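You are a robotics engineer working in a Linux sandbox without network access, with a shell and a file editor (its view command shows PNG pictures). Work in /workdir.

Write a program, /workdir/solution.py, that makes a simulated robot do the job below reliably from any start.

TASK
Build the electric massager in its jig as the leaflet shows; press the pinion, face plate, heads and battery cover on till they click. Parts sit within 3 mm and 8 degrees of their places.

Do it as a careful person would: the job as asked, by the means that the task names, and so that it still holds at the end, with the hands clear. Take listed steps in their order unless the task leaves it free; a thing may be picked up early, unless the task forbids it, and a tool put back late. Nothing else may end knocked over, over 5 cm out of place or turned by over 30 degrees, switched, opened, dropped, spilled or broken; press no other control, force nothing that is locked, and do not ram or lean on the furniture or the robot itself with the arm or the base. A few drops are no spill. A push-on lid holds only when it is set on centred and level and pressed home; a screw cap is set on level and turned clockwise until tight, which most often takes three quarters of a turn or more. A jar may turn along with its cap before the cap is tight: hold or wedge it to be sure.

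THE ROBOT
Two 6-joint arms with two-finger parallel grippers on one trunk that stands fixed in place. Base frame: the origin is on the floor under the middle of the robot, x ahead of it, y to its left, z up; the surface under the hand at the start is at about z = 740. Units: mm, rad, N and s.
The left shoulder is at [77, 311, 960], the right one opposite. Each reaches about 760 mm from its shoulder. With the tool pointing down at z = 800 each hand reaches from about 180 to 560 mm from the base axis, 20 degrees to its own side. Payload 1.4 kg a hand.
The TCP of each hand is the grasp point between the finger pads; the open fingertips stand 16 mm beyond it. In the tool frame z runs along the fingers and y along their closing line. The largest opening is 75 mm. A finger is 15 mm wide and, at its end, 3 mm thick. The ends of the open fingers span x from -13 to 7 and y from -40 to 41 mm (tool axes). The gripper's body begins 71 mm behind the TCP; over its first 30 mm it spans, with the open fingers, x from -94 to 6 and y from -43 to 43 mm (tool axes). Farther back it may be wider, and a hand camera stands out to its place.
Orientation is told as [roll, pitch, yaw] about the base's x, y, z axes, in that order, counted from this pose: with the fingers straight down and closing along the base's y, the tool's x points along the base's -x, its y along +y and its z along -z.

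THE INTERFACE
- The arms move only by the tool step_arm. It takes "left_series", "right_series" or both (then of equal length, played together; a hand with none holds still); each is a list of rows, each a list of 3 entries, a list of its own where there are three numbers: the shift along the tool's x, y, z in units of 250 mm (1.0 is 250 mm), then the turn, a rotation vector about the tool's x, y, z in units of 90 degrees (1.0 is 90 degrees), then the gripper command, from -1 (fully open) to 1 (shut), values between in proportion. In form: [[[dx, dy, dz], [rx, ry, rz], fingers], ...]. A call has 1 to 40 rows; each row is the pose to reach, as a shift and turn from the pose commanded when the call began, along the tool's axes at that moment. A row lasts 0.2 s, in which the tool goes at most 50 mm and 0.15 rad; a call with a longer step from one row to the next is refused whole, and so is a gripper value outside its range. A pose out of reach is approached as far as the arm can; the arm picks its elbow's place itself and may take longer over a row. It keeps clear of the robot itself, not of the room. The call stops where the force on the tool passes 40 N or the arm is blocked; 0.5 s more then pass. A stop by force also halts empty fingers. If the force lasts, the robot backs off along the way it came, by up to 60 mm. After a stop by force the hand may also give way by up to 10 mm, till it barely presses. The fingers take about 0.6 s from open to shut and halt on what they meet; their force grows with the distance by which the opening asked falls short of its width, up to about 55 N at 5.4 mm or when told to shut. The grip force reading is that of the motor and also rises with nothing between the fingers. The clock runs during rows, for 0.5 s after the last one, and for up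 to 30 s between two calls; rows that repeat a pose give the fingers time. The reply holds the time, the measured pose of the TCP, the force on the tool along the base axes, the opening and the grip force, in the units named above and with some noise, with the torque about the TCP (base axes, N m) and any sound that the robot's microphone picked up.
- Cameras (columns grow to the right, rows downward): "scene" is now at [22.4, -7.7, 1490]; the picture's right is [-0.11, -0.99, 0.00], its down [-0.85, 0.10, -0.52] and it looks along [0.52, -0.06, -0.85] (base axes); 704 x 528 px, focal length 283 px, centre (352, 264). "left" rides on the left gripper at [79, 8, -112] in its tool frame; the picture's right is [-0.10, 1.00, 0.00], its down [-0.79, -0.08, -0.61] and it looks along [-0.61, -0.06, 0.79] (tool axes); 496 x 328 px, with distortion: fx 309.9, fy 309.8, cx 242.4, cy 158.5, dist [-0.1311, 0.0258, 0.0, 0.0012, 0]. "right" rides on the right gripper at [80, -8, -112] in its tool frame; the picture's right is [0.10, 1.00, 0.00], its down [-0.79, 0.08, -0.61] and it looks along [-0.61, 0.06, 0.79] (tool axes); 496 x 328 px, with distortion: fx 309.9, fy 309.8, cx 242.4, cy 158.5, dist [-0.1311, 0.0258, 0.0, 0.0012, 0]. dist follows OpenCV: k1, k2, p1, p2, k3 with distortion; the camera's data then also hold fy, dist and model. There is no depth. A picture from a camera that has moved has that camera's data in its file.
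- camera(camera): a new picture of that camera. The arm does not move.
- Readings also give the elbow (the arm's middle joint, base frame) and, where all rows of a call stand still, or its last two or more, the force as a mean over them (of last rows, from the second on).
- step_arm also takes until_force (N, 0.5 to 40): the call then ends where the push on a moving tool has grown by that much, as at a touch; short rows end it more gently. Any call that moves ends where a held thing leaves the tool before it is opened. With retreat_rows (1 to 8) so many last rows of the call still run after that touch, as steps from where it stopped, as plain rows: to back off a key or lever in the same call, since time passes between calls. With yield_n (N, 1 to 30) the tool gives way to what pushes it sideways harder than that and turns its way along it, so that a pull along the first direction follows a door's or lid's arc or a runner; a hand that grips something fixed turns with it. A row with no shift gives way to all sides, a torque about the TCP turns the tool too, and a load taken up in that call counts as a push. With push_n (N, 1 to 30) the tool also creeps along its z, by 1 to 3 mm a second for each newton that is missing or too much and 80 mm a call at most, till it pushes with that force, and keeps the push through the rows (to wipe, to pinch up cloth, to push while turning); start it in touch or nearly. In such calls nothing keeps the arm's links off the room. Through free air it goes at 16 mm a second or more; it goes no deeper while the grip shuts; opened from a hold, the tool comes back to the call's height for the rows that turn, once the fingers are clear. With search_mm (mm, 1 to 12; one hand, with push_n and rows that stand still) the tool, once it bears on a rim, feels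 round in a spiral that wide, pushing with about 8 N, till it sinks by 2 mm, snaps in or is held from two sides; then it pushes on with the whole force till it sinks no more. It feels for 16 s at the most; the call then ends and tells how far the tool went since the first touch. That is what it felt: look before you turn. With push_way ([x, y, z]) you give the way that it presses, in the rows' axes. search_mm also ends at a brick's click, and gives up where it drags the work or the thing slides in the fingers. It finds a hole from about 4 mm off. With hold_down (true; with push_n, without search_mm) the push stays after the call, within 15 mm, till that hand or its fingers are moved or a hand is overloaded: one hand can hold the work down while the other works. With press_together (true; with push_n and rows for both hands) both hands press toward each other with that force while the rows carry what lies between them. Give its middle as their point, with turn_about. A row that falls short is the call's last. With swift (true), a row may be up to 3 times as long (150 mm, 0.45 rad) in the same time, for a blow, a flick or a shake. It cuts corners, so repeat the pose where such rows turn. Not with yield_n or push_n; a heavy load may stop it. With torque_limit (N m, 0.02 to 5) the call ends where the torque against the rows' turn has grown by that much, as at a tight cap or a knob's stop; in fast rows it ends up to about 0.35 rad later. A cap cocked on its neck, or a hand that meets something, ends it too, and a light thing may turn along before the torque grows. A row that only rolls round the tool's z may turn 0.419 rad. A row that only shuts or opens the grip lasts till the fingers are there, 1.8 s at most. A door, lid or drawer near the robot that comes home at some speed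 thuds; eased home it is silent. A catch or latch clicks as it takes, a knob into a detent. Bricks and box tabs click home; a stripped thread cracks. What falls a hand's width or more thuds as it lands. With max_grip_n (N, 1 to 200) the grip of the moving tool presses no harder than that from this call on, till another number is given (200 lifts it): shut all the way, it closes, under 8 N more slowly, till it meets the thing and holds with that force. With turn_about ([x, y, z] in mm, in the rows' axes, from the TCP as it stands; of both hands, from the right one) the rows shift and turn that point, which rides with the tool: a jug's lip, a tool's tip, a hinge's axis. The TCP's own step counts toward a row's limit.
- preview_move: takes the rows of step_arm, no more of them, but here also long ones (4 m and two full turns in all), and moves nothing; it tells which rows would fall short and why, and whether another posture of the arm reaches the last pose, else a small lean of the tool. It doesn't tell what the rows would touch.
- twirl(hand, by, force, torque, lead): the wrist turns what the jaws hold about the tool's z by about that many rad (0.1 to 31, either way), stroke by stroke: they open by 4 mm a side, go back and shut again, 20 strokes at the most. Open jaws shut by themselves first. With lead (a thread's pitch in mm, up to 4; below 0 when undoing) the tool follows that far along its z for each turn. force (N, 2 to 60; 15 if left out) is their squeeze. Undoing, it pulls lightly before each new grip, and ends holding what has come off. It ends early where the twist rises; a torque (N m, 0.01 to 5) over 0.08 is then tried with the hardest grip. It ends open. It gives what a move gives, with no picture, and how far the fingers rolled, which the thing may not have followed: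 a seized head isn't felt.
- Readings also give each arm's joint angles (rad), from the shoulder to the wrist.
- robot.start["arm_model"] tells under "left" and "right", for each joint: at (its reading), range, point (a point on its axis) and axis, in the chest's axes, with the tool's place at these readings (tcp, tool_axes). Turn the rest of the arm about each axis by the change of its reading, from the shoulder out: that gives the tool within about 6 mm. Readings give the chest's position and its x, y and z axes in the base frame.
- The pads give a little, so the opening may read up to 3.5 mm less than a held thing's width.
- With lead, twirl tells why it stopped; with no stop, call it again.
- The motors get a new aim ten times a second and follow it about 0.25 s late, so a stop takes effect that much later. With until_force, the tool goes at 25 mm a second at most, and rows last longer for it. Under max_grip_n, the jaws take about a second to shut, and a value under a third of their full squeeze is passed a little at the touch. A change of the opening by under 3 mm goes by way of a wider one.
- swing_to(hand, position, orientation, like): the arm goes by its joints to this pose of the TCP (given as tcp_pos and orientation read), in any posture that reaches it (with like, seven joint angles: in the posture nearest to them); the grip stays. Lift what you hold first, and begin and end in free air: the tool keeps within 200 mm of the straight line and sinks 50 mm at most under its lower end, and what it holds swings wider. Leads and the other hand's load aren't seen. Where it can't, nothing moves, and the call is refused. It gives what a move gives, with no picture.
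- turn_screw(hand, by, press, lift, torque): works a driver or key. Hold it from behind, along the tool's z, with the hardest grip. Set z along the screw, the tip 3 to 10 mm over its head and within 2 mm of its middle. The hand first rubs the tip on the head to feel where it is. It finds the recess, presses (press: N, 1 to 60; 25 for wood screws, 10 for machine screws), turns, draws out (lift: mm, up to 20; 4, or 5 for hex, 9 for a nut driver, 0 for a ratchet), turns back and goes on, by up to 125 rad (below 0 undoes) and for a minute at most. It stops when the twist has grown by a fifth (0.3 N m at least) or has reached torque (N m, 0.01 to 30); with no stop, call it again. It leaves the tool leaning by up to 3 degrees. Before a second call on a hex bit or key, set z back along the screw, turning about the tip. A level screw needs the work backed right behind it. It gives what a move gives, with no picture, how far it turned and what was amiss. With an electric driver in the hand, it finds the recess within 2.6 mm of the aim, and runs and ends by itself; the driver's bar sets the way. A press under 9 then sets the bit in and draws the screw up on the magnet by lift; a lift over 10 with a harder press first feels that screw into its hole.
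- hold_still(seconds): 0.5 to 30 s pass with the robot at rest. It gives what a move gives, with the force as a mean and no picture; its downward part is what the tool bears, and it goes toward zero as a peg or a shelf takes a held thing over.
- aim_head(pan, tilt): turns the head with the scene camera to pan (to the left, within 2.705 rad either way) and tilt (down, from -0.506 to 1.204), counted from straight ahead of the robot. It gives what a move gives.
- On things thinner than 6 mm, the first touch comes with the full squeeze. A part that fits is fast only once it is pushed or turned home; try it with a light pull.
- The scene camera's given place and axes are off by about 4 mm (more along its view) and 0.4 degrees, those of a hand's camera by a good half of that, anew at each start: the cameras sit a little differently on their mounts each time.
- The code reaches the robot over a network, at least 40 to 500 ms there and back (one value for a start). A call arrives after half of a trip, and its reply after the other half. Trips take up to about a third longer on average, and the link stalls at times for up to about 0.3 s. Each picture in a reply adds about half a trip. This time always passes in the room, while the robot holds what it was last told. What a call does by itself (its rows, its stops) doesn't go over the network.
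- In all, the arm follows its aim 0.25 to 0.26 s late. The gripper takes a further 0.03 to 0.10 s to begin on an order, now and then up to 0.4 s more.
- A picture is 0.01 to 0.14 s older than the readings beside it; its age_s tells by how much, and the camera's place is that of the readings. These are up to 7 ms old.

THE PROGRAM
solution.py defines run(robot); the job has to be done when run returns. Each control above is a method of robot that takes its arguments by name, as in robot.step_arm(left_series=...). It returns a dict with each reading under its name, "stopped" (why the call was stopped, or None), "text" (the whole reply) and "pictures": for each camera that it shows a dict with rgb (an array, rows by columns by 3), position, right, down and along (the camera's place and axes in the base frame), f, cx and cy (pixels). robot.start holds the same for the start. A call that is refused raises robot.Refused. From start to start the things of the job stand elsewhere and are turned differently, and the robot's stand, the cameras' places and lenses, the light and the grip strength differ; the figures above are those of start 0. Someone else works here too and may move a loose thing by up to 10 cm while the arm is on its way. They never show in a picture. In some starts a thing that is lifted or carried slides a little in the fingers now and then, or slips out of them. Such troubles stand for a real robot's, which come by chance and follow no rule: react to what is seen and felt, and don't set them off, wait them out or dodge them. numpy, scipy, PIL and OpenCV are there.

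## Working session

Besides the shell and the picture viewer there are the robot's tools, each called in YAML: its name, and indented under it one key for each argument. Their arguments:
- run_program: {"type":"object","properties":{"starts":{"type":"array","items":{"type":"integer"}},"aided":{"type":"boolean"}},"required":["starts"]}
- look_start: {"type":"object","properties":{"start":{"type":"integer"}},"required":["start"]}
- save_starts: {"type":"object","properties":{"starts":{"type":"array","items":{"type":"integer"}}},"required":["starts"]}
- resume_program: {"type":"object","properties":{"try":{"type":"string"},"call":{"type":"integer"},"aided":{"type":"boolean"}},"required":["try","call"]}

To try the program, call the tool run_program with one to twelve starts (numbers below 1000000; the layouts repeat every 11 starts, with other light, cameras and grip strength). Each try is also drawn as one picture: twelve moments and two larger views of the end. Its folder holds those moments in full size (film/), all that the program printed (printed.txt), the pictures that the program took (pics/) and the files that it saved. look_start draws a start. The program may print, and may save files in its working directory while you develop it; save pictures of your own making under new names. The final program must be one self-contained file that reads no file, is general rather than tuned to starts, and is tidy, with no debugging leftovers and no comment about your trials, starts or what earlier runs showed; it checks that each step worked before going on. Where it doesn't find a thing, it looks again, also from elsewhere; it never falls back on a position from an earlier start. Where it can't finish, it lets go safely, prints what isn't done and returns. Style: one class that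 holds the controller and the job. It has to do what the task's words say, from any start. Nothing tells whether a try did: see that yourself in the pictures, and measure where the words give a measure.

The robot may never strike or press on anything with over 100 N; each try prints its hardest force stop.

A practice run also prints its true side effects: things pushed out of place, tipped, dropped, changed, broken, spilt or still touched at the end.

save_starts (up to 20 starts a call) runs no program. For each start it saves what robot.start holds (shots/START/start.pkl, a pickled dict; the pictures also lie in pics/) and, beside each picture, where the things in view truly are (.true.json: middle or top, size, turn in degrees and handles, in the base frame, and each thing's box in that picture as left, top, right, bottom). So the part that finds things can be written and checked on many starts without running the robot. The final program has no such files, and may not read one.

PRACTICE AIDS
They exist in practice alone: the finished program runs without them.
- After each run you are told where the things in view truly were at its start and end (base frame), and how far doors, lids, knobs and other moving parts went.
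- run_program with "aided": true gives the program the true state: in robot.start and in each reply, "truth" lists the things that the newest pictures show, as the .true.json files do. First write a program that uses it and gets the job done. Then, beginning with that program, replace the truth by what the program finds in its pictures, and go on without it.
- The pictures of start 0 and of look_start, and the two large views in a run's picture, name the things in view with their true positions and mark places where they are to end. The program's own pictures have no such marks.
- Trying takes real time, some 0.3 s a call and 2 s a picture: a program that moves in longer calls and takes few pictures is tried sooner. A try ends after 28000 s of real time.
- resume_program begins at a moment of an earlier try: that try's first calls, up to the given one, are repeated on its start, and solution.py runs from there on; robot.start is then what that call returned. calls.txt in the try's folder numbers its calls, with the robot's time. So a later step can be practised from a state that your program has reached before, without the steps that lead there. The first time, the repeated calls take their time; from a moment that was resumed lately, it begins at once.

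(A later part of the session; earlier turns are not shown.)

```bash
cd /workdir; sed -n 1,420p src/e_job.py
```

```text
# ---------------------------------------------------------------- the job

TRAVEL_HEIGHT = 120.0
HOVER_HEIGHT = 48.0
FULL_GAP = 75.0
PAD_GIVE = 1.2
PICK_PLAY = 12.0
RELEASE_PLAYS = (8.0, 6.0, 4.5, 3.3, 2.3)
FRICTION = np.array([5, 12, 9, 10, 9, 7]) / 1000
BACKSTEP = np.array([7, 4, 7, 8, 14, 14]) / 1000
RUN_UP = 16.0
GOOD_MERIT = 2.0
FINE = (1.5, 1.2, 0.9, 0.7, 0.7)
# Where a part that doesn't go in is tried next: along the camera's view and across it.
PROBES = [(0, 0)] * 3 + [(-2, 0), (2, 0), (0, 1.1), (0, -1.1), (0, 0), (-3.5, 0), (3.5, 0),
                         (-2, 1.1), (2, -1.1), (-2, -1.1), (2, 1.1)]


class Setback(Exception):
    """A step has gone wrong, and has to begin again."""


class MassagerBuilder:
    """Finds the jig and the parts, and builds the massager with both arms."""

    def __init__(self, robot):
        self.robot = robot
        self.reply = robot.start
        self.arms = [self.wake(side) for side in ("left", "right")]
        self.jig = self.jig_from_scene = self.last_seen = None
        self.leaflet = []
        self.things = []
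        self.on_table = []
        self.sightings = []
        self.measured = {}
        self.tried = []
        self.guesses = []
        self.dropped = set()
        self.latched = 0

    def wake(self, side):
        arm = make_arm(self.reply, side)
        tool = tool_reading(self.reply, side)
        arm.errors = np.zeros(21)
        arm.angles = angles_for(arm, tool)
        arm.aim = arm.angles.copy()
        arm.lead = {1: FRICTION.copy(), -1: -FRICTION}
        arm.gap = arm.asked_gap = FULL_GAP
        arm.first_view = make_view(self.reply["pictures"][side])
        arm.given_mount = arm.mount = inverse(tool) @ arm.first_view.frame
        arm.held, arm.parked, arm.aim_known = None, False, False
        return arm

    def other(self, arm):
        return self.arms[arm is self.arms[0]]

    def nearest_arm(self, frame):
        return min(self.arms, key=lambda arm: np.linalg.norm(arm.base - frame[:3, 3]))

    def loose(self, part):
        return [thing for thing in self.things if thing.part is part and not thing.seated]

    def seated(self, *parts):
        return [thing for thing in self.things if thing.seated and any(thing.part is part for part in parts)]

    def trace(self, *words, **more):
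        pass

    # ------------------------------------------------------------ moving

    def tool(self, arm):
        return true_tool(arm, arm.angles)

    def note_sounds(self, reply):
        """Counts the snap fits that were heard to take or to let go."""
        heard = str(reply.get("heard"))
        self.latched += heard.count("snap") - heard.count("pop")
        self.trace("HEARD", heard, when="heard" in reply)

    def note_reply(self, reply):
        self.reply = reply
        self.note_sounds(reply)
        for arm in self.arms:
            arm.angles = angles_for(arm, tool_reading(reply, arm.side))
            arm.gap = reply[arm.side + "_finger_gap"]

    def send(self, arm, aims):
        """Gives the motors these aims, a row each. Tells whether they got through all of them."""
        aims = within_limits(arm, np.array(aims), 0.01)
        back = inverse(arm_chain(arm, arm.aim)[-1])
        steps = [back @ arm_chain(arm, aim)[-1] for aim in aims]
        fingers = float(np.clip(1 - 2 * arm.asked_gap / FULL_GAP, -1, 1))
        rows = [[(step[:3, 3] / 250).tolist(), (rotvec(step) / (np.pi / 2)).tolist(), fingers] for step in steps]
        try:
            self.note_reply(self.robot.step_arm(**{arm.side + "_series": rows}))
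        except self.robot.Refused as refusal:
            raise Setback(f"a move was refused: {refusal}") from refusal
        complete = not self.reply["stopped"] and "out of reach" not in self.reply["text"]
        arm.aim, arm.parked = aims[-1] if complete else arm.angles.copy(), False
        arm.aim_known &= complete
        self.trace("INCOMPLETE", self.reply["stopped"], arm.gap, text=True, when=not complete)
        if arm.held and arm.gap < arm.held.width - 5:
            raise Setback(f"the {arm.held.part.name} slipped out")
        return complete

    def play(self, arm, course, force=0.0):
        """Takes the arm through the angles, a row each, aiming past them by what friction holds
        back, and by what it takes for the fingertips to bear down with the force."""
        lead, last = arm.aim - arm.angles, arm.angles.copy()
        run, aims = np.zeros(6), []
        for number, angles in enumerate(course):
            step = np.where(np.abs(angles - last) > 0.0007, angles - last, 0)
            run, last = np.where(step * run < 0, step, run + step), last + step
            wanted = np.where(run > 0, arm.lead[1], np.where(run < 0, arm.lead[-1], lead))
            lead = lead + np.clip(wanted - lead, -0.02, 0.02)
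            aims.append(angles + lead + (force and min(force, 2 * number) * strain(arm, angles, FINGER_TIP)))
        return self.send(arm, aims), run

    def play_free(self, arm, course, gain=0.3):
        """Plays a course through free air, and learns from its end how much friction holds back."""
        complete, run = self.play(arm, course)
        lag = arm.aim - arm.angles
        if arm.aim_known and np.abs(lag).max() < 0.04:
            for way in (1, -1):
                arm.lead[way] += gain * (way * run > 0.005) * (lag - arm.lead[way])
        if self.reply["stopped"]:
            raise Setback(f"the {arm.side} arm was stopped on its way")
        return complete

    def follow(self, arm, tools, pace=30.0):
        """Eases the tool through the frames, at up to pace mm a row."""
        route = within_limits(arm, np.vstack([arm.angles, angles_to_read(arm, np.array(tools))]))
        fine = np.vstack([route[:1]] + [np.linspace(a, b, 6)[1:] for a, b in zip(route, route[1:])])
        frames = [arm_chain(arm, angles)[-1] for angles in fine]
        steps = np.array([difference(b, a) for a, b in zip(frames, frames[1:])])
        way = np.r_[0, np.cumsum(np.maximum(np.linalg.norm(steps[:, :3], axis=1), 330 * np.linalg.norm(steps[:, 3:], axis=1)))]
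        speeds = np.ones(int(way[-1] / pace) + 3)
        speeds[[0, -2, -1]] = 0.5, 0.7, 0.35
        marks = np.r_[0, np.cumsum(speeds) / speeds.sum() * way[-1]]
        course = smoothed(np.array([np.interp(marks, way, column) for column in fine.T]).T)
        for first in range(0, len(course), 40):
            rows = course[first:first + 40]
            if not self.play_free(arm, rows) and np.abs(rows[-1] - arm.angles).max() > 0.1:
                raise Setback(f"the {arm.side} arm fell short")

    def underside(self, arm, tool):
        """The height of the lowest point of the fingers and of what they hold, with the tool at this frame."""
        fingers = carry(tool, finger_points(0))[:, 2].min()
        return fingers if arm.held is None else min(fingers, lowest(arm.held.part, tool @ arm.held.in_tool))

    def climb(self, arm, tool):
        """Frames from this one up to the height for travel, drawn in or out no more than the arm needs."""
        rise = max(0.0, TABLE + TRAVEL_HEIGHT - self.underside(arm, tool))
        inward = unit((arm.base - tool[:3, 3]) * [1, 1, 0])
        aside = np.array([pose(inward * way) @ tool for way in sorted(range(-80, 81, 4), key=abs)])
        levels = [raised(aside, height) for height in np.linspace(0, rise, int(rise / 15) + 2)[1:]]
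        return [level[np.argmax(ease_of(arm, level).clip(max=-0.05))] for level in levels]

    def off_leaflet(self, tool):
        return min([60.0] + [clearance(carry(inverse(frame), tool[:3, 3]), solids) for frame, solids in self.leaflet])

    def renew_aim(self, arm):
        """Rows count from the pose last commanded, which a stop leaves unknown. A swing in free air names it afresh."""
        self.follow(arm, self.climb(arm, self.tool(arm)))
        tool = arm_chain(arm, arm.aim)[-1]
        orientation = Rotation.from_matrix(tool[:3, :3] @ TOOL_AT_REST).as_euler("xyz")
        self.trace("SYNC before", arm.side, ((arm.aim - arm.angles) * 1000).tolist())
        with contextlib.suppress(self.robot.Refused):
            self.note_reply(self.robot.swing_to(hand=arm.side, position=tool[:3, 3].tolist(), orientation=orientation.tolist(),
                                                like=list(self.reply[arm.side + "_joint angles"])))
            arm.aim_known = True
        self.trace("SYNC after", arm.aim_known, ((arm.aim - arm.angles) * 1000).tolist(), text=True)

    def travel(self, arm, goal):
        """Goes up, over and down to the goal."""
        if not arm.aim_known:
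            self.renew_aim(arm)
        up, down = self.climb(arm, self.tool(arm)), self.climb(arm, goal)
        margin = min(self.off_leaflet(up[-1]), self.off_leaflet(down[-1]))
        across = []
        for angles in np.linspace(*angles_to_read(arm, np.array([up[-1], down[-1]])), 8)[1:-1]:
            tool = true_tool(arm, angles)
            across.append(self.climb(arm, pose(-X * max(0.0, margin - self.off_leaflet(tool))) @ tool)[-1])
        self.follow(arm, up + across + down[::-1] + [goal])

    def descent(self, arm, goal, beyond=0.0):
        """A course that backs off and comes down through the goal. Every joint then slides the
        same way each time, so that friction leaves the tool at the same place."""
        heights = np.r_[RUN_UP, RUN_UP - 2, np.arange(RUN_UP - 5, -beyond + 1, -2.5), -beyond + 0.6, -beyond]
        course = within_limits(arm, angles_to_read(arm, np.array([raised(goal, height) for height in heights])), 0.03)
        sense = np.where(course[-1] < course[0], -1, 1)
        course = sense * np.minimum.accumulate(sense * course[::-1])[::-1]
        course -= sense * BACKSTEP * np.clip(2 * heights[:, None] / RUN_UP - 1, 0, 1)
        here = self.tool(arm)
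        rise = max(0.0, goal[2, 3] + RUN_UP - here[2, 3])
        lifted = within_limits(arm, angles_to_read(arm, raised(here, 0.8 * rise)))
        count = int(np.abs(course[0] - lifted).max() / 0.03) + 2
        back_off = np.vstack([np.linspace(arm.angles, lifted, 2 + int(rise / 8)), np.linspace(lifted, course[0], count)[1:]])
        return np.vstack([smoothed(back_off, 3), course[1:]])

    def descend(self, arm, goal):
        if not arm.aim_known:
            self.travel(arm, raised(goal, RUN_UP))
        if not self.play_free(arm, self.descent(arm, goal), 0.6):
            raise Setback(f"the {arm.side} arm fell short")

    def shift_aim(self, arm, aim):
        count = int(np.abs(aim - arm.aim).max() / 0.015) + 1
        self.send(arm, [*np.linspace(arm.aim, aim, count + 1)[1:], aim])

    def sink(self, arm, depth):
        """Lowers the aim. Where the hand can't follow, the soft arm slides it outward under a light push."""
        self.shift_aim(arm, angles_for(arm, raised(arm_chain(arm, arm.aim)[-1], -depth)))

    def slack_aim(self, arm):
        return arm.angles + (arm.lead[1] + arm.lead[-1]) / 2

    def press(self, arm, force):
        """Bears straight down with about this force, without pushing sideways."""
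        tool = self.tool(arm)
        here, lower = angles_to_read(arm, np.array([tool, raised(tool, -1)]))
        friction = np.clip((lower - here) / 0.0008, -1, 1) * (arm.lead[1] - arm.lead[-1]) / 2
        point = FINGER_TIP if arm.held is None else arm.held.in_tool[:3, 3]
        self.shift_aim(arm, self.slack_aim(arm) + friction + force * strain(arm, arm.angles, point))

    def relax(self, arm):
        aim = self.slack_aim(arm)
        self.send(arm, np.linspace(arm.aim, aim, int(np.abs(aim - arm.aim).max() / 0.04) + 2)[1:])

    def set_gap(self, arm, gap):
        arm.asked_gap = gap
        self.send(arm, [arm.aim] * 2)

    def lift(self, arm):
        self.follow(arm, self.climb(arm, self.tool(arm))[:3], 12.0)

    def let_go(self, arm, gap):
        """Opens the fingers without springing aside, and lifts them clear."""
        self.relax(arm)
        arm.held = None
        self.set_gap(arm, gap)
        self.lift(arm)

    def park(self, arm):
        if not arm.parked:
            outward = np.sign(arm.base[1])
            self.travel(arm, pose(arm.base + [215, 150 * outward, -50], leaning(0.3 * outward, 0.2)))
            arm.parked = True

    def go(self, arm, goal, gap):
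        """Gets the other arm out of the way, and travels to the goal while the fingers take the gap."""
        self.park(self.other(arm))
        arm.asked_gap = gap
        self.travel(arm, goal)

    # ------------------------------------------------------------ seeing

    def bodies(self, but=None, bulk=False):
        """The frames and solids of all that stands on the table."""
        standing = [(thing.frame, thing.part.bulk if bulk else thing.part.shape.solids)
                    for thing in self.things if thing is not but and all(thing is not arm.held for arm in self.arms)]
        return standing + ([] if but is JIG else [(self.jig, JIG.solids)]) + self.leaflet

    def look(self, arm):
        """A picture of the arm's camera once the arm is at rest, placed by what is known of its errors."""
        for _ in range(4):
            reply = self.robot.camera(camera=arm.side)
            self.note_sounds(reply)
            view, before = make_view(reply["pictures"][arm.side]), self.tool(arm)
            arm.angles = view.angles = angles_for(arm, view.frame @ inverse(arm.given_mount))
            self.trace("SWINGING", difference(self.tool(arm), before), when=np.linalg.norm((self.tool(arm) - before)[:3, 3]) >= 1.5)
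            if np.linalg.norm((self.tool(arm) - before)[:3, 3]) < 1.5:
                break
        view.arm, view.gap = arm, arm.gap
        self.place_view(view, self.tool(arm))
        return view

    def place_view(self, view, tool):
        arm, other = view.arm, self.other(view.arm)
        view.tool, view.frame = tool, tool @ arm.mount
        view.blockers = [(tool, hand_solids(round(view.gap) + 2 * (arm.held is not None)), 1.2),
                         (self.tool(other), hand_solids(round(other.gap)), 2.5)]

    def imagined_view(self, arm, tool, gap, blockers):
        """What the arm's camera could see from this frame of the tool."""
        blockers = [(tool, hand_solids(gap), 4.0)] + blockers
        return Record(**{**vars(arm.first_view), "frame": tool @ arm.mount, "blockers": blockers})

    def with_things(self, view, but=None):
        """The view with all that may hide the thing sought."""
        bodies = [(frame, solids, 0.3) for frame, solids in self.bodies(but)]
        bodies += [(self.tool(arm) @ arm.held.in_tool, arm.held.part.shape.solids, 2.0)
                   for arm in self.arms if arm.held is not None and arm.held is not but]
        return Record(**{**vars(view), "blockers": view.blockers + bodies})

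    def jig_in(self, view):
        """The view with all that may hide the jig, and the shapes that the jig and its housing now have."""
        plates, seen = self.seated(PLATE), self.with_things(view, JIG)
        seen.blockers = [blocker for blocker in seen.blockers if all(blocker[0] is not plate.frame for plate in plates)]
        return seen, *(with_plate(form) if plates else form for form in (JIG, HOUSING))

    def sight_jig(self, view, reach=14, slack=1.0):
        """Fits the jig in a view. Gives the fit, or None if the jig isn't there."""
        seen, whole, housing = self.jig_in(view)
        trust = trust_of(*[4 * slack] * 3, *[0.7 * slack] * 3)
        found = locate(whole, seen, [self.jig], reach, trust, slack)
        if found.match < 0.35 or found.count < 100:
            return None
        if slack == 1:
            base = fit(shape(BASE.edges, whole.solids), [seen], found.frame, found.frame, trust, FINE)
            spread = np.linalg.inv(base.information + trust) + np.linalg.inv(trust_of(0.8, 0.8, 0.2, 0.1, 0.1, 0.7))
            found = fit(housing, [seen], found.frame, base.frame, np.linalg.inv(spread), FINE)
        return found

    def look_at_housing(self, arm):
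        """A picture of the arm's camera, placed by the housing that it shows."""
        view = self.look(arm)
        housing = self.sight_jig(view) or self.sight_jig(view, 35, 3.0)
        if not housing:
            raise Setback("the housing isn't seen")
        self.place_view(view, self.jig @ inverse(housing.frame) @ view.tool)
        return view

    def recognise(self, view, part, frame, reach, yaws=None, but=None):
        """Fits a part within reach mm of the frame. Gives the fit, and in it whether the colours are right."""
        seen = self.with_things(view, but)
        pixels = min(30.0, reach * view.focal[0] / np.linalg.norm(frame[:3, 3] - view.frame[:3, 3]))
        tilting = 3 if is_tipped(frame) else 0.5
        found = locate(part.shape, seen, spun(frame, tooth_turns(part.shape) if yaws is None else yaws), pixels,
                       trust_of(8, 8, 2, tilting, tilting, 6))
        found.marked = is_tipped(frame) or shows_mark(seen, part, found.frame)
        return found

    def sight(self, thing, view, reach, least_share=0.3):
        """Brings a loose thing's frame up to date, unless it is hidden. If it is gone, it is forgotten.
        Tells whether it may still be there."""
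        part, seen = thing.part, self.with_things(view, thing)
        if shown_share(seen, part.shape, thing.frame) < least_share:
            return True
        found = self.recognise(view, part, thing.frame, reach, but=thing)
        least = 0.22 if is_tipped(thing.frame) else 0.48 - 0.15 * found.marked - 0.12 * (reach < 8)
        stands = not is_tipped(thing.frame) and found.marked and found.match > 0.5
        if part.name in self.dropped and reach > 8 and not stands and lowest(part, thing.frame) < TABLE + 8:
            middle, least = carry(thing.frame, Z * part.height / 2), 0.42
            found = dropped_at(seen, part, middle, lambda frame: turn_between(frame, thing.frame, part.symmetry) > 0.5)
        self.trace("sight", part.name, found.match, least, found.count, difference(found.frame, thing.frame), views=[seen], found=found, form=part.shape, when=least_share < 0.5 or found.match < least)
        if found.match < least:
            self.forget(thing)
            return False
        thing.frame = found.frame
        return True

    def keep_in_sight(self, thing, view, reach):
        if not self.sight(thing, view, reach):
            self.take_stock(view, thing.frame[:3, 3], 150)
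            raise Setback(f"the {thing.part.name} isn't where it was")

    def forget(self, thing):
        self.things = [other for other in self.things if other is not thing]
        self.last_seen = thing.frame[:3, 3]

    def take_stock(self, view, near, reach, but=None):
        """Brings the loose things within reach mm of a place up to date with what a view shows."""
        eye = view.frame[:3, 3]
        for thing in [thing for part in PLAINEST_FIRST for thing in self.loose(part)]:
            place = thing.frame[:3, 3]
            if thing is not but and np.linalg.norm(place - eye) < 400 and np.linalg.norm((place - near)[:2]) < reach:
                if lowest(thing.part, thing.frame) < TABLE + 8:
                    thing.frame = settled(thing.part, thing.frame)
                self.sight(thing, view, 12, 0.8)
        grid = table_grid(np.maximum(near[:2] - reach, [170, -900]), np.minimum(near[:2] + reach, 900), CELL)
        for part in PLAINEST_FIRST:
            if len(self.seated(part)) < len(part.seats):
                spots = marked_spots(view, part.mark, grid)
                spots = spots[np.linalg.norm(spots - eye, axis=1) < 480]
                for spot in spots[unblocked(self.with_things(view), spots + Z * (part.mark.height + 1))][:10]:
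                    self.examine(view, part, spot)

    def examine(self, view, part, spot):
        """Takes note of the part if the view shows it at a spot where none is known."""
        if not self.is_vacant(spot):
            return
        yaws = np.arange(0, part.symmetry, 0.2) if part.symmetry else (0.0,)
        found = self.recognise(view, part, pose(spot), 8 if part.symmetry == np.pi else 4, yaws)
        if found.match < 0.45 or not found.marked or shown_share(self.with_things(view), part.shape, found.frame) < 0.55:
            return
        frame = onto_table(view, part, found.frame)
        complete = len(self.loose(part) + self.seated(part)) >= len(part.seats)
        self.trace("new", part.name, frame[:2, 3], found.match, complete)
        for thing in sorted(self.loose(part), key=lambda thing: np.linalg.norm((thing.frame - frame)[:2, 3])):
            gap = np.linalg.norm((thing.frame - frame)[:2, 3])
            if gap < 18 or (complete and gap < 120 and not self.is_in_plain_view(thing, view)):
                thing.frame = frame
                return
        if not complete or found.match > 0.6:
            self.add_thing(part, frame)
            self.on_table.append(frame[:2, 3])

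    def is_in_plain_view(self, thing, view):
        return (np.linalg.norm((thing.frame - view.frame)[:3, 3]) < 400
                and shown_share(self.with_things(view, thing), thing.part.shape, thing.frame) >= 0.8)

    def add_thing(self, part, frame):
        self.things.append(Record(part=part, frame=frame, seated=False, relays=0, doubts=0, turned=False))

    def look_for_dropped(self, view, part):
        """Adds the part to the list of things if the view shows it, lying in any way, where none is known.
        It has to be the plainer the farther it is from where it was lost, and the more often it was guessed there."""
        seen, eye = self.with_things(view), view.frame[:3, 3]
        spots = odd_spots(seen, part, table_grid(np.maximum(eye[:2] - 330, [200, -900]), eye[:2] + 330, CELL))
        spots = [spot for spot in spots if np.linalg.norm(spot - eye) < 380 and self.is_vacant(spot)]
        best, margin = None, 0.0
        for spot in spots[:6]:
            found = dropped_at(seen, part, spot, lambda frame: is_tipped(frame) and part.name not in self.dropped)
            least = (0.44 + 0.0004 * np.linalg.norm((spot - self.last_seen)[:2])
                     + 0.08 * sum(np.linalg.norm((guess - found.frame)[:2, 3]) < 25 for guess in self.guesses))
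            self.trace("odd", spot[:2], found.match, least, np.degrees(tilt_of(found.frame)), when=found.match > 0.2)
            if found.match - least > margin and shown_share(seen, part.shape, found.frame) > 0.6:
```

```bash
cd /workdir; sed -n 420,760p src/e_job.py
```

```text
            if found.match - least > margin and shown_share(seen, part.shape, found.frame) > 0.6:
                best, margin = found, found.match - least
        if best:
            self.trace("FALLEN", part.name, best.frame[:3, 3], best.frame[:3, 2], views=[seen], found=best, form=part.shape)
            self.guesses.append(best.frame)
            if is_tipped(best.frame):
                self.dropped.add(part.name)
            self.add_thing(part, onto_table(view, part, best.frame))

    def is_vacant(self, spot):
        return self.room(np.array([[*spot[:2], TABLE + 5], [*spot[:2], TABLE + 30]]), table=False) >= 5

    def search(self, satisfied, near, spread, lost=None):
        """Looks over the table, round that place first, till it is satisfied. Tells whether it is.
        A part of the lost kind may have fallen over."""
        if satisfied():
            return True
        grid = table_grid((220, -800), (800, 801), 25.0).reshape(-1, 3) + 10 * Z
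        chance = np.exp(-np.linalg.norm((grid - near)[:, :2], axis=1) / spread) + 0.01
        chance *= np.min([np.linalg.norm((grid - arm.base)[:, :2], axis=1) for arm in self.arms], 0) < 740
        options = [option for arm in self.arms for option in self.lookouts(arm, grid)]
        for _ in range(30):
            best = max(options, key=lambda option: chance @ option.shown * (1.0 if option.arm.parked else 1.4))
            options = [option for option in options if option is not best]
            chance *= 1 - best.shown
            try:
                self.go(best.arm, best.tool, FULL_GAP)
            except Setback:
                continue
            view = self.look(best.arm)
            self.take_stock(view, view.frame[:3, 3], 450)
            if lost and not satisfied():
                self.look_for_dropped(view, lost)
            if satisfied():
                return True
        return False

    def lookouts(self, arm, grid):
        """Tool frames from which to look over the table, with how well each shows the grid's points."""
        tools = np.array([pose([*(arm.base + turn(Z * heading) @ X * out)[:2], TABLE + height], leaning(heading + swing, lean))
                          for heading in np.arange(-1.2, 1.3, 0.2) for out in (230, 310, 390, 470)
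                          for height, lean in ((150, 0.0), (190, 0.25)) for swing in (-0.6, 0, 0.6)])
        tools = tools[(ease_of(arm, tools) > 0.4) & (tools[:, 0, 3] < self.jig[0, 3] + 20)
                      & (np.sign(arm.base[1]) * tools[:, 1, 3] > -120)]
        others = [(self.jig, [cylinder(47, 0, 70)], 0.0)] + [(*body, 0.0) for body in self.leaflet]
        for tool in tools:
            view = self.imagined_view(arm, tool, FULL_GAP, others)
            distance = np.linalg.norm(grid - view.frame[:3, 3], axis=1)
            shown = distance < 470
            shown[shown] = in_picture(view, project(view, grid[shown]), 22) & unblocked(view, grid[shown])
            yield Record(arm=arm, tool=tool, shown=shown * np.clip((520 - distance) / 170, 0, 0.85))

    # ------------------------------------------------------------ calibrating

    def find_jig(self):
        """Finds the jig and the leaflet with the head's camera. Tells whether the jig was found."""
        for pan in (None, 0.0, 0.6, -0.6):
            if pan is not None:
                self.note_reply(self.robot.aim_head(pan=pan, tilt=1.0))
            view = make_view(self.robot.camera(camera="scene")["pictures"]["scene"])
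            self.jig = self.jig_from_scene = jig_in_scene(view)
            if self.jig is not None:
                self.leaflet = leaflet_in_scene(view, self.jig)
                self.last_seen = self.jig[:3, 3]
                self.on_table.append(self.jig[:2, 3])
                return True
        return False

    def viewpoints(self, arm):
        """Tool frames from which the camera has the jig just below the fingertips."""
        target = carry(self.jig, [0, -20, 40])
        heading = np.arctan2(*(target - arm.base)[1::-1])
        tools = []
        for distance, lean, swing, roll in itertools.product((250, 300, 350, 400), np.radians([5, 15, 25, 35]),
                                                             (-0.7, -0.35, 0, 0.35, 0.7), (-0.3, 0, 0.3)):
            axes = turn(Z * (heading + swing)) @ turn(X * roll) @ leaning(0, lean)
            tools.append(pose(target - axes @ carry(arm.mount, unit(np.array([0, -0.28, 1])) * distance), axes))
        tools = np.array(tools)
        return tools[(ease_of(arm, tools) > 0.7) & (tools[:, 2, 3] > TABLE + 135) & (tools[:, 0, 3] < target[0])]

    def calibrate(self, arm):
        """Looks at the jig from several postures to learn the arm's errors and its camera's mount.
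        Tells whether it has seen enough."""
        options = self.viewpoints(arm)
        if len(options) < 3:
            return False
        angles = angles_to_read(arm, options)
        choice = np.argmin(np.abs(angles[:, 4:]).sum(1) + np.abs(options[:, 2, 3] - TABLE - 185) / 50)
        views, tried = [], []
        while len(views) < 6 and len(tried) < 12:
            tried.append(choice)
            with contextlib.suppress(Setback):
                self.go(arm, options[choice], (FULL_GAP, 25.0, 50.0)[len(views) % 3])
            view = self.look(arm)
            found = self.sight_jig(view, *((50, 8.0) if len(views) < 2 else (25, 3.0)))
            if found:
                views.append(view)
                self.sightings.append(Record(arm=arm, angles=view.angles, information=found.information,
                                             in_camera=inverse(view.frame) @ found.frame))
                self.solve_errors()
            spread = np.linalg.norm((angles[:, None] - angles[tried]) * [2, 1.5, 1, 1, 1.5, 1], axis=-1)
            choice = np.argmax(spread.min(1))
        if len(views) < 3:
            return False
        arm.mount = inverse(fit_fingers(views, arm.mount)) @ arm.mount
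        self.solve_errors()
        for view in views:
            self.place_view(view, true_tool(arm, view.angles))
            self.take_stock(view, self.jig[:3, 3], 220)
        self.trace("calibrated", len(tried), arm.errors[:9] * 57.3, arm.errors[9:12], difference(arm.mount, arm.given_mount), self.jig[:3, 3], np.degrees(yaw_of(self.jig)))
        return True

    def solve_errors(self):
        """Fits both arms' errors and the jig's place to all sightings of the jig."""
        floor = np.linalg.inv(trust_of(0.7, 0.7, 0.7, 0.15, 0.15, 0.15))
        level = np.eye(6)[:, [0, 1, 5]]
        left, right = self.arms
        for _ in range(3):
            trust = block_diag(error_trust(left), error_trust(right), level.T @ trust_of(6, 6, 6, 1, 1, 1) @ level)
            pull = trust @ np.r_[-left.errors, -right.errors, level.T @ difference(self.jig_from_scene, self.jig)]
            for sighting in self.sightings:
                arm = sighting.arm
                seen = true_tool(arm, sighting.angles) @ arm.mount @ sighting.in_camera
                rates = np.zeros((6, 45))
                first = 21 * (arm is right)
                rates[:, first:first + 21], rates[:, 42:] = error_rates(arm, sighting.angles, seen[:3, 3]), -level
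                miss = difference(self.jig, seen)
                weight = np.linalg.inv(floor + np.linalg.inv(sighting.information + 1e-6 * np.eye(6)))
                if len(self.sightings) > 4 and sighting is not self.sightings[-1]:
                    weight = weight / (1 + miss @ weight @ miss / 60)
                trust, pull = trust + rates.T @ weight @ rates, pull + rates.T @ weight @ miss
            step = np.linalg.solve(trust, pull)
            left.errors, right.errors = left.errors + step[:21], right.errors + step[21:42]
            self.jig = nudged(self.jig, level @ step[42:])

    # ------------------------------------------------------------ planning

    def room(self, points, but=None, table=True):
        """How far the points are from the table and all that stands on it, up to 30 mm."""
        least = min(30.0, points[:, 2].min() - TABLE + 3) if table else 30.0
        for frame, solids in self.bodies(but, bulk=True):
            local = carry(inverse(frame), points)
            local = local[clearance(local, [bounds_of(solids)]) < least]
            if len(local):
                least = min(least, clearance(local, solids).min())
        return least

    def hand_room(self, arm, tool, gap, but):
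        """The room round the hand at this frame and on its way down to it."""
        fingers, body = carry(tool, finger_points(gap)), carry(tool, body_points(arm.mount))
        fingers = np.vstack([fingers, fingers[::3] + 8 * Z, fingers[1::3] + 25 * Z])
        return min(self.room(fingers, but), self.room(body, but) / 2)

    def jig_shown(self, arm, tool, gap, thing, seat):
        """How many samples of the jig's edges the camera sees while the tool holds the thing just over its seat."""
        above = pose(Z * (thing.part.clear + 3))
        seen, whole, _ = self.jig_in(self.imagined_view(arm, above @ tool, gap, [(above @ seat, thing.part.shape.solids, 2.0)]))
        return visible_edges(seen, whole, self.jig)[1].sum()

    def recalled(self, measure, arm, tool, gap, thing, *more):
        """What the measure gives for the hand at this frame, worked out once for each plan."""
        key = (measure.__name__, arm.side, gap, id(thing), *tool[:3].round(2).ravel())
        if key not in self.measured:
            self.measured[key] = measure(arm, tool, gap, thing, *more)
        return self.measured[key]

    def reach_ease(self, arm, tools):
        """How well the arm gets to these frames from above."""
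        return np.minimum(ease_of(arm, tools), 3 * ease_of(arm, raised(tools, HOVER_HEIGHT)) + 0.5)

    def appeal(self, arm, tools, weight):
        """How good it is for the arm to take or leave a part at these frames of the tool."""
        lean, ease = np.pi - tilt_of(tools), self.reach_ease(arm, tools)
        result = weight * np.sqrt(ease.clip(0)) - 0.3 * np.abs(lean - 0.4) - 4 * np.maximum(lean - 0.55, 0) ** 2
        for tool in self.tried:
            result -= 0.3 * (np.linalg.norm((tools - tool)[..., :3, :] * [100, 100, 100, 0.5], axis=(-2, -1)) < 40)
        return np.where((ease > 0) & (lean < 0.98), result, -np.inf)

    def best_transfer(self, thing, source, goals, holds, seated=False):
        """The best way to take a thing with one of the holds from the source to one of the goals, or None."""
        grasps = np.vstack([hold.frames for hold in holds])
        owners = [hold for hold in holds for _ in hold.frames]
        costs = np.concatenate([hold.costs + seated * hold.risk for hold in holds])
        tilts = tilt_of(goals)[:, None]
        costs = costs + (tilts - tilts.min()) / (np.ptp(tilts) + 0.01) - (not seated)
        hopes = np.array([self.appeal(arm, source @ grasps, 1) + self.appeal(arm, goals[:, None] @ grasps, 1 + seated) - costs
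                          for arm in self.arms])
        best = None
        for index in np.argsort(-hopes, axis=None)[:np.isfinite(hopes).sum()]:
            which, end, number = np.unravel_index(index, hopes.shape)
            arm, hold, grasp, merit = self.arms[which], owners[number], grasps[number], hopes[which, end, number]
            if best and best.merit >= merit - 0.02:
                break
            at_goal = self.recalled(self.hand_room, arm, raised(goals[end] @ grasp, 1), hold.width + RELEASE_PLAYS[-1], thing)
            at_source = at_goal > 0.5 and self.recalled(self.hand_room, arm, source @ grasp, hold.width + PICK_PLAY, thing)
            merit -= 0.3 * (max(0, 4 - at_goal) + max(0, 3 - at_source))
            if at_source > 0 and seated:
                shown = self.recalled(self.jig_shown, arm, goals[end] @ grasp, hold.width, thing, goals[end])
                merit -= max(0, 155 - shown) / 40
            if at_source > 0 and (best is None or merit > best.merit):
                best = Record(arm=arm, thing=thing, seated=seated, hold=hold, grasp=grasp,
                              source=source, goal=goals[end], merit=merit)
                self.trace(vars(best).update(lean=np.pi - tilt_of(np.array([source, goals[end]]) @ grasp), room=(at_source, at_goal), shown=seated and self.jig_shown(arm, goals[end] @ grasp, hold.width, thing, goals[end])), when=False)
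        return best

    def best_move(self, thing, source, goal, seated=False):
        """The best way to take a thing from the source to the goal, or to a frame as good as that; or None."""
        part = thing.part
        if is_tipped(source):
            return self.best_transfer(thing, source, goal[None], [waist_grip(part, spin) for _, spin in stances(part, source)])
        source = upright(source[:3, 3], yaw_of(source) if part.symmetry else 0.0)
        goal = upright(goal[:3, 3], yaw_of(goal) if part.symmetry else 0.0)
        return self.best_transfer(thing, source, spun(goal, np.arange(0, 6.2, part.symmetry or YAWS[1])), part.grips, seated)

    def best_turn(self, thing, source):
        """The best way to stand a fallen thing up, or to lay it on its side if it is upside down; or None."""
        part, plans = thing.part, []
        place, side = carry(source, Z * part.fallen.waist), part.fallen.tilts[0]
        for tilt, spin in stances(part, source):
            tilts = np.linspace(0, part.fallen.rights_itself, 6) if tilt < side + 0.5 else side + np.radians([0, 6, 12])
            goals = np.array([resting(part, place, heading, tilt, spin) for heading in YAWS[::2] for tilt in tilts])
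            plans.append(self.best_transfer(thing, source, goals, [waist_grip(part, spin)]))
        return max(filter(None, plans), key=lambda plan: plan.merit, default=None)

    def best_step(self, thing, source, seat):
        return self.best_turn(thing, source) if is_tipped(source) else self.best_move(thing, source, seat, True)

    def free_spots(self, thing):
        """Places amid where things have lain, with room to set this one down, and that room."""
        outline = ConvexHull(self.on_table + [self.jig[:2, 3] + [-150, side] for side in (-150, 150)]).equations
        spots = table_grid((250, -700), (650, 700), 20.0).reshape(-1, 3)
        spots = spots[(spots[:, :2] @ outline[:, :2].T + outline[:, 2]).max(1) < 0]
        gaps = [clearance(carry(inverse(frame), spots + 4 * Z), solids) for frame, solids in self.bodies(thing, True)]
        free = np.min(gaps, 0) - thing.part.radius
        return spots[free > 12], free[free > 12]

    def best_relay(self, thing, seat):
        """The best way to set a thing down where it can be gripped well for its seat, or None."""
        spots, free = self.free_spots(thing)
        bases = [self.nearest_arm(frame).base for frame in (thing.frame, seat)]
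        stretch = sum(np.abs(np.linalg.norm((spots - base)[:, :2], axis=1) - 440) for base in bases)
        cost = stretch - 4 * np.minimum(free, 70) + np.maximum(0, 200 - np.linalg.norm(spots - self.jig[:3, 3], axis=1))
        yaws = YAWS[::3] if is_tipped(thing.frame) else YAWS[:18:2] if thing.part.symmetry == np.pi else (0.0,)
        best = None
            if not np.isfinite(cost).any() or (best and (best.merit > GOOD_MERIT or tried > 3)):
                break
            spot = spots[np.argmin(cost)]
            cost[np.linalg.norm(spots - spot, axis=1) < 70] = np.inf
            for yaw in yaws:
                middle = settled(thing.part, upright(spot, yaw) @ pose(-thing.frame[:3, 3]) @ thing.frame)
                first = self.best_move(thing, thing.frame, middle)
                second = first and self.best_step(thing, middle, seat)
                if second:
                    first.merit = second.merit + 0.1 * (first.merit - 3)
                    best = first if not best or first.merit > best.merit else best
        return best

    def best_plan(self, part, seat):
        """How to get one of the loose parts of this kind to the seat, or nearer to it; or None."""
        self.measured = {}
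        plans = [self.best_step(thing, thing.frame, seat) for thing in self.loose(part)]
        best = max(filter(None, plans), key=lambda plan: plan.merit, default=None)
        if best and (best.merit > GOOD_MERIT or best.thing.relays > 1):
            return best
        for thing in self.loose(part):
            relay = self.best_relay(thing, seat)
            if relay and (not best or relay.merit > best.merit + 0.35):
                return relay
        return best

    def clearing_plan(self, thing):
        """How to move the nearest neighbour of a thing that can't be gripped out of the way; or None."""
        others = [other for other in self.things if other is not thing and not other.seated]
        others.sort(key=lambda other: np.linalg.norm((other.frame - thing.frame)[:2, 3]) + 60 * other.relays)
        for other in others[:2]:
            plan = self.best_relay(other, self.jig @ other.part.seats[0])
            if plan:
                return plan
        return None

    def best_touch(self, thing, points):
        """An arm, and the tool's axes with which its shut fingertips get to all the points; or None."""
        swings, leans = np.radians(np.arange(-40, 41, 10)), np.radians(np.arange(20, 61, 5))
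        ways, options = list(itertools.product(swings, leans, (0, -0.5, 0.5, -1, 1))), []
        for arm in self.arms:
            heading = np.arctan2(*(points[0] - arm.base)[1::-1])
            axes = [leaning(heading + swing, lean) @ turn(Z * roll) for swing, lean, roll in ways]
            ease = np.min([self.reach_ease(arm, np.array([touching(point, own) for own in axes])) for point in points], 0)
            options += [(np.sqrt(value) - 0.5 * lean - 0.2 * abs(roll) - 0.2 * abs(swing), arm, own)
                        for value, own, (swing, lean, roll) in zip(ease, axes, ways) if value > 0]
        for _, arm, axes in sorted(options, key=lambda option: -option[0]):
            if all(self.hand_room(arm, touching(point, axes), 0.0, thing) > 2 for point in points):
                return arm, axes
        return None

    # ------------------------------------------------------------ picking

    def grasp_at(self, plan):
        """The tool's frame for the planned grasp on the thing as it now stands."""
        frame, middle = turned_like(plan.thing.frame, plan.source, plan.thing.part.symmetry), Z * plan.hold.low
        moved = upright(carry(frame, middle), yaw_of(frame @ inverse(plan.source))) @ pose(-carry(plan.source, middle))
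        return moved @ plan.source @ plan.grasp

    def pick(self, plan):
        arm, hold, thing, part = plan.arm, plan.hold, plan.thing, plan.thing.part
        self.trace("PLAN", part.name, plan.seated, arm.side, hold.width, np.degrees(plan.lean), plan.shown, plan.room, plan.merit, plan.source[:2, 3], plan.goal[:2, 3], np.degrees(tilt_of(np.array([plan.source, plan.goal]))))
        hover = max(TABLE + HOVER_HEIGHT, carry(thing.frame, part.outline)[:, 2].max() + 9)
        self.go(arm, raised(self.grasp_at(plan), hover - self.underside(arm, self.grasp_at(plan))), hold.width + PICK_PLAY)
        view = self.look(arm)
        self.keep_in_sight(thing, view, 14)
        self.take_stock(view, thing.frame[:3, 3], 110, thing)
        if np.linalg.norm((thing.frame - plan.source)[:2, 3]) > 20 or turn_between(thing.frame, plan.source, part.symmetry) > 0.4:
            thing.doubts += 1
            if thing.doubts > 2:
                self.forget(thing)
            raise Setback(f"the {part.name} doesn't lie as it was thought to")
        if self.hand_room(arm, self.grasp_at(plan), hold.width + PICK_PLAY, thing) < -2:
            raise Setback(f"there is no room to grip the {part.name}")
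        for allowance in (1.0, 1.3, 1.6, 1.9, 2.2):
            if ease_of(arm, self.grasp_at(plan)) < -0.08:
                raise Setback(f"the {part.name} is out of reach for this grasp")
            self.descend(arm, self.grasp_at(plan))
            view = self.look(arm)
            self.keep_in_sight(thing, view, 5)
            miss = difference(self.grasp_at(plan), view.tool)
            across = miss[:3] @ view.tool[:3, 1]
            self.trace("grasp miss", miss)
            along = np.linalg.norm(miss[:2] - across * view.tool[:2, 1])
            error = max(abs(across) / 2, abs(miss[2]) / hold.leeway, along / (1.4 * hold.leeway))
            if error < allowance or (allowance > 1 and np.linalg.norm(miss[:3]) > 9):
                break
        if np.linalg.norm(miss[:3]) > 6:
            raise Setback(f"the hand doesn't get to the {part.name}")
        self.set_gap(arm, 0.0)
        self.trace("gripped", arm.gap, self.reply[arm.side + "_grasp_force"])
        misfit = abs(arm.gap + PAD_GIVE - hold.width)
        if part is COVER and 1.1 < misfit < 3 and not thing.turned:
            thing.frame, thing.turned = thing.frame @ upright(0 * Z, np.pi / 2), True
            raise Setback("the cover lies the other way round")
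        if misfit > 2.5 + 2 * is_tipped(thing.frame):
```

```bash
cd /workdir; sed -n 760,1075p src/e_job.py
```

```text
        if misfit > 2.5 + 2 * is_tipped(thing.frame):
            raise Setback(f"the {part.name} isn't gripped well")
        thing.in_tool = thing.as_gripped = squared_up(inverse(view.tool) @ thing.frame, hold)
        thing.width, thing.taken_at = arm.gap, self.grasp_at(plan)
        arm.held = thing

    def set_down(self, arm, goal):
        """Stands the held thing on the table, with the tool about at the goal."""
        thing = arm.held
        self.travel(arm, raised(goal, HOVER_HEIGHT))
        self.descend(arm, raised(goal, TABLE + 4 - self.underside(arm, goal)))
        for _ in range(5):
            before = self.tool(arm)[2, 3]
            self.sink(arm, 5)
            if before - self.tool(arm)[2, 3] < 2 and self.underside(arm, self.tool(arm)) < TABLE + 4:
                break
        thing.frame = settled(thing.part, self.tool(arm) @ thing.in_tool)
        self.trace("set down", (self.tool(arm) @ thing.in_tool)[:3, 3], self.underside(arm, self.tool(arm)), self.reply[arm.side + "_contact_force"])
        self.let_go(arm, thing.width + PICK_PLAY)
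        self.keep_in_sight(thing, self.look(arm), 10)

    def draw_in(self, plate):
        """Draws the face plate nearer, with the shut fingertips hooked in one of its holes."""
        centre = plate.frame[:3, 3]
        inward = unit((self.nearest_arm(plate.frame).base - centre) * [1, 1, 0])
        outline = np.vstack([ring(PLATE.radius, z)[:, :3] for z in (4, 20)]) + centre
        pulls = [(length * np.cos(angle) - 10 * abs(angle), turn(Z * angle) @ inward * length)
                 for angle in np.radians(np.arange(-50, 51, 10)) for length in range(30, 101, 10)
                 if all(self.room(outline + turn(Z * angle) @ inward * way, plate) > 5 for way in range(10, length + 1, 10))]

        def hook():
            return max(carry(plate.frame, np.c_[PINS, [4] * 4]), key=lambda hole: hole @ pull) - 3 * inward

        for _, pull in sorted(pulls, key=lambda option: -option[0])[::4]:
            touch = self.best_touch(plate, [hook() + share * pull for share in (0, 0.5, 1)])
            if touch:
                break
        else:
            raise Setback("the face plate is out of reach")
        arm, axes = touch
        self.trace("DRAG", arm.side, pull, np.degrees(np.arccos(-axes[2, 2])), ease_of(arm, touching(hook(), axes)))
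        self.go(arm, raised(touching(hook(), axes), HOVER_HEIGHT), 0.0)
        self.keep_in_sight(plate, self.look(arm), 14)
        for _ in range(3):
            self.descend(arm, raised(touching(hook(), axes), 9))
            view = self.look(arm)
            self.keep_in_sight(plate, view, 5)
            self.trace("hook miss", difference(view.tool, raised(touching(hook(), axes), 9)))
            if np.linalg.norm((carry(view.tool, FINGER_APEX) - hook())[:2]) < 2.5:
                break
        path = [hook() + pull * share for share in np.r_[0, 0, 0, np.linspace(0, 1, 25)]]
        self.play(arm, angles_to_read(arm, np.array([touching(point, axes) for point in path])), force=5.0)
        self.trace("dragged", carry(self.tool(arm), FINGER_APEX) - path[-1], self.reply[arm.side + "_contact_force"])
        self.let_go(arm, 0.0)
        self.forget(plate)
        self.last_seen = centre + pull

    # ------------------------------------------------------------ placing

    def measure_held(self, arm):
        """Where the held thing is against the housing, and the direction in which the camera sees it."""
        thing, view = arm.held, self.look_at_housing(arm)
        part, seen = thing.part, self.with_things(view, thing)
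        prior = view.tool @ thing.as_gripped
        starts = spun(view.tool @ thing.in_tool, tooth_turns(part.shape))
        first = locate(part.shape, seen, starts, 10, held_trust(view.tool, part, 3.0))
        prior = prior @ upright(0 * Z, 0 if part.symmetry == np.pi else yaw_of(inverse(prior) @ first.frame))
        found = fit(part.shape, [seen], first.frame, prior, held_trust(view.tool, part, 1.0), FINE)
        self.trace("held", first.match, found.match, difference(first.frame, found.frame), difference(found.frame, prior), views=[seen], found=found, form=part.shape)
        if first.match > 1.15 * found.match:
            found = first
            thing.as_gripped = inverse(view.tool) @ found.frame
        if found.match < 0.3:
            raise Setback(f"the {part.name} isn't seen in the fingers")
        thing.in_tool = inverse(view.tool) @ found.frame
        return found.frame, unit(carry(found.frame, Z * part.height / 2) - view.frame[:3, 3])

    def insert(self, plan, seat):
        """Brings the held part to its seat. It is lowered again and again, each time by what the
        last landing has taught, till it goes in."""
        arm, thing, part = plan.arm, plan.thing, plan.thing.part
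        seat = turned_like(seat, plan.goal @ plan.grasp @ thing.in_tool, part.symmetry)
        above = part.clear + 3
        self.travel(arm, raised(seat, above + 10) @ inverse(thing.in_tool))
        outward = unit((seat[:3, 3] - arm.base) * [1, 1, 0])
        bias, probe, height_errors, swept = -0.7 * outward, np.zeros(3), [], None
        hovers, tries, latched = 0, 0, self.latched
        while True:
            frame, sight_line = self.measure_held(arm)
            if swept is not None and abs(frame[2, 3] - seat[2, 3] - part.entry) < 3.5:
                height_errors.append(seat[2, 3] + part.entry - frame[2, 3])
            frame = pose(depth_correction(height_errors, sight_line)) @ frame
            seat = turned_like(seat, frame, part.symmetry)
            offset = frame @ inverse(self.tool(arm) @ thing.in_tool)
            miss = (frame[:3, 3] - seat[:3, 3]) * [1, 1, 0]
            self.trace("align", difference(frame, seat), depth_correction(height_errors, sight_line))
            if swept is not None:
                bias = np.clip(bias - 0.6 * (miss - 1.25 * swept - probe), -4, 4)
                self.relax(arm)
            elif hovers == 0 or (hovers < 4 and np.linalg.norm(miss) > 2):
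                hovers += 1
                self.descend(arm, inverse(offset) @ raised(seat, above) @ inverse(thing.in_tool))
                continue
            if part.press_at and self.latched > latched:
                break
            if tries == len(PROBES):
                raise Setback(f"the {part.name} won't go in")
            ahead = unit(sight_line * [1, 1, 0])
            probe = np.array(PROBES[tries]) @ [ahead, np.cross(Z, ahead)]
            goal = inverse(offset) @ pose(bias + probe) @ raised(seat, above) @ inverse(thing.in_tool)
            self.trace("try", bias, probe)
            most_force = 14 + 4 * (tries // 2)
            swept = self.lower(arm, goal, lambda: (offset @ self.tool(arm) @ thing.in_tool - seat)[:3, 3], most_force)
            tries += 1
            if swept is None:
                break
        thing.frame, thing.seated = seat, True

    def lower(self, arm, goal, off_seat, most_force):
        """Lowers the held part from the goal on to its seat and presses it home. Gives None if it
        has gone in, else how far it slid sideways on what it met."""
        if not arm.aim_known:
            self.travel(arm, raised(goal, RUN_UP))
        part, latched = arm.held.part, self.latched
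        self.play(arm, self.descent(arm, goal, part.clear + 3 - max(part.entry - 7, -1)))
        landed = off_seat()
        self.trace("lowered", landed, self.reply[arm.side + "_contact_force"])
        if part.inside < landed[2] < part.entry + 3.5:
            self.sink(arm, 4)
            self.trace("urged", off_seat(), self.reply[arm.side + "_contact_force"])
        swept = (off_seat() - landed) * [1, 1, 0]
        if 1 < off_seat()[2] < part.inside + 0.5 and self.latched == latched:
            self.sink(arm, off_seat()[2] + 2)
            self.trace("home", off_seat(), self.reply[arm.side + "_contact_force"])
        below, most, pressed = *part.press, 0
        for force in range(min(6, most), min(most, most_force) + 1, 4):
            if off_seat()[2] < below:
                self.press(arm, pressed := force)
                self.trace("pressed", off_seat(), self.reply[arm.side + "_contact_force"], force)
            if self.latched > latched:
                break
        if not part.press_at:
            return None if off_seat()[2] < 2.0 and np.linalg.norm(off_seat()[:2]) < 4 else swept
        if pressed > 6 and self.latched == latched:
            self.press(arm, 3)
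            self.trace("eased", off_seat(), self.reply[arm.side + "_contact_force"])
        return None if self.latched > latched else swept

    def release(self, arm):
        """Lets go of a seated part, opening as wide as its neighbours allow."""
        thing = arm.held
        tool, width = thing.frame @ inverse(thing.in_tool), thing.width + PAD_GIVE
        roomy = (play for play in RELEASE_PLAYS if self.hand_room(arm, tool, round(width + play, 1), thing) > 2)
        play = next(roomy, RELEASE_PLAYS[-1])
        self.trace("release", play)
        self.let_go(arm, width + play)

    def inspect(self, arm, thing):
        """Checks that a part that has no click to show for it rests on its seat."""
        with contextlib.suppress(Setback):
            seen, form = self.with_things(self.look_at_housing(arm), thing), thing.part.shape
            found = locate(form, seen, spun(thing.frame, tooth_turns(form)), 14, trust_of(2, 2, 3, 2, 2, 5))
            self.trace("rests at", difference(found.frame, thing.frame), found.match, views=[seen], found=found, form=form)
            off = (found.frame - thing.frame)[:3, 3]
            if found.match < 0.25 and shown_share(seen, form, thing.frame) > 0.3:
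                thing.seated = False
                self.forget(thing)
            elif found.match > 0.4 and (off[2] > 1.8 or np.linalg.norm(off[:2]) > 2.6):
                thing.frame, thing.seated = found.frame, False

    def press_again(self, thing):
        """Presses a seated part with the shut fingertips till it clicks."""
        spots = [carry(thing.frame, np.array(thing.part.press_at) * [1, side, 1]) for side in (1, -1)]
        spot = min(spots, key=lambda spot: spot[0])
        touch = self.best_touch(thing, [spot])
        if touch is None:
            return
        arm, axes = touch
        goal, latched = touching(spot, axes), self.latched
        self.go(arm, raised(goal, 30), 0.0)
        for height in (8, 2):
            offset = self.look_at_housing(arm).tool @ inverse(self.tool(arm))
            self.descend(arm, inverse(offset) @ raised(goal, height))
        self.sink(arm, 5)
        for force in (3, 6, 9, 12, 15):
            clicked = self.latched > latched
            self.press(arm, force)
            self.trace("tapped", thing.part.name, difference(offset @ self.tool(arm), goal)[:3], self.reply[arm.side + "_contact_force"], force)
            if clicked or np.linalg.norm((offset @ self.tool(arm) - goal)[:3, 3]) > 7:
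                break
        self.let_go(arm, 0.0)

    def secure(self, last):
        """Presses the snap-fitted parts again, the likeliest first, while one isn't known to hold."""
        fitted = self.seated(PINION, PLATE, HEAD, COVER)
        suspects = [thing for thing in fitted if thing.part is not PINION or not self.seated(PLATE)]
        suspects.sort(key=lambda thing: (thing is not last, thing.part is not PLATE))
        for thing in suspects + suspects[:2]:
            if self.latched >= len(fitted):
                break
            try:
                self.press_again(thing)
            except Setback as setback:
                self.trace("SETBACK", setback)
                self.recover()
        holds = self.latched >= len(fitted)
        self.latched = len(fitted)
        return holds

    # ------------------------------------------------------------ the steps

    def recover(self):
        """Gets both hands empty and clear after a setback."""
        for arm in self.arms:
            self.trace("RECOVER", arm, when=arm.held is not None)
            for _ in range(2):
                if arm.held and not arm.held.seated and arm.gap > arm.held.width - 5:
                    with contextlib.suppress(Setback):
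                        self.relax(arm)
                        self.set_down(arm, arm.held.taken_at)
            if arm.held and not arm.held.seated:
                arm.held.frame = self.tool(arm) @ arm.held.in_tool
                self.dropped.add(arm.held.part.name)
                self.forget(arm.held)
            arm.held = None
            if not arm.parked:
                with contextlib.suppress(Setback):
                    self.let_go(arm, min(FULL_GAP, arm.gap + 6) if arm.asked_gap == 0 else arm.asked_gap)

    def lay_out(self):
        """Moves parts that the finished head would put out of reach."""
        for thing in [thing for part in (HEAD, SWITCH, BATTERY, COVER) for thing in self.loose(part)]:
            real, spot = self.things, [*(self.jig[:2, 3] - [130, 0]), TABLE + 100]
            self.things = real + [Record(part=HEAD, frame=self.jig @ seat, seated=True) for seat in HEAD.seats]
            self.measured = {}
            shut_in = np.linalg.norm((thing.frame - self.jig)[:2, 3]) < 200 and not any(
                self.best_move(thing, thing.frame, upright(spot, yaw)) for yaw in (0, 0.8, 1.6, 2.4))
            self.things, self.measured = real, {}
            plan = shut_in and self.best_relay(thing, self.jig @ thing.part.seats[0])
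            self.trace("lay out", thing.part.name, bool(plan), when=shut_in)
            if plan:
                try:
                    self.carry_out(plan)
                except Setback as setback:
                    self.trace("SETBACK", setback)
                    self.recover()

    def carry_out(self, plan, seat=None):
        """Takes a thing to its seat or to another place on the table, and notes how far it got."""
        self.tried.append(plan.source @ plan.grasp)
        self.pick(plan)
        self.tried[-1] = plan.goal @ plan.grasp
        if plan.seated:
            self.insert(plan, seat)
            self.release(plan.arm)
            if not plan.thing.part.press_at:
                self.inspect(plan.arm, plan.thing)
        else:
            plan.thing.relays += 1
            self.set_down(plan.arm, plan.goal @ plan.grasp)

    def install(self, part, seat):
        """Gets a part of this kind on to the seat, with another grasp after each setback. Gives the part, or None."""
        self.tried = []
        for _ in range(24):
            try:
                if not self.search(lambda: self.loose(part), self.last_seen, 90, part):
                    return None
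                plan = self.best_plan(part, seat)
                if plan:
                    self.carry_out(plan, seat)
                else:
                    self.make_way(self.loose(part)[0])
            except Setback as setback:
                self.trace("SETBACK", setback)
                self.recover()
            for thing in self.seated(part):
                if np.linalg.norm((thing.frame - seat)[:3, 3]) < 1:
                    return thing
        return None

    def make_way(self, thing):
        """Tries to make a thing that can't be gripped easier to get at."""
        if thing.part is PLATE and np.linalg.norm((thing.frame[:3, 3] - self.nearest_arm(thing.frame).base)[:2]) > 600:
            return self.draw_in(thing)
        plan = self.clearing_plan(thing)
        return self.carry_out(plan) if plan else self.forget(thing)

    def prepare(self):
        """Finds the jig, learns the arms' errors and finds the parts. Tells whether the work can begin."""
        for arm in self.arms:
            with contextlib.suppress(Setback):
                self.park(arm)
        if not self.find_jig() or not all(self.calibrate(arm) for arm in self.arms):
            return False
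        self.search(lambda: all(len(self.loose(part)) >= len(part.seats) for part in LEAFLET_ORDER), self.jig[:3, 3], 400)
        self.trace("found", len(self.things), len(self.leaflet))
        self.lay_out()
        return True

    def build(self):
        steps = [(part, seat) for part in LEAFLET_ORDER for seat in part.seats]
        if not self.prepare():
            print("The jig can't be seen well enough.")
        else:
            while steps:
                thing = self.install(steps[0][0], self.jig @ steps[0][1])
                if thing is None:
                    break
                if not self.secure(thing):
                    print(f"A click is missing after the {thing.part.name}, although all was pressed again.")
                steps.pop(0)
        for arm in self.arms:
            with contextlib.suppress(Setback):
                self.park(arm)
        print("Not fitted: " + ", ".join(part.name for part, _ in steps) + "." if steps else "The massager is built.")
```

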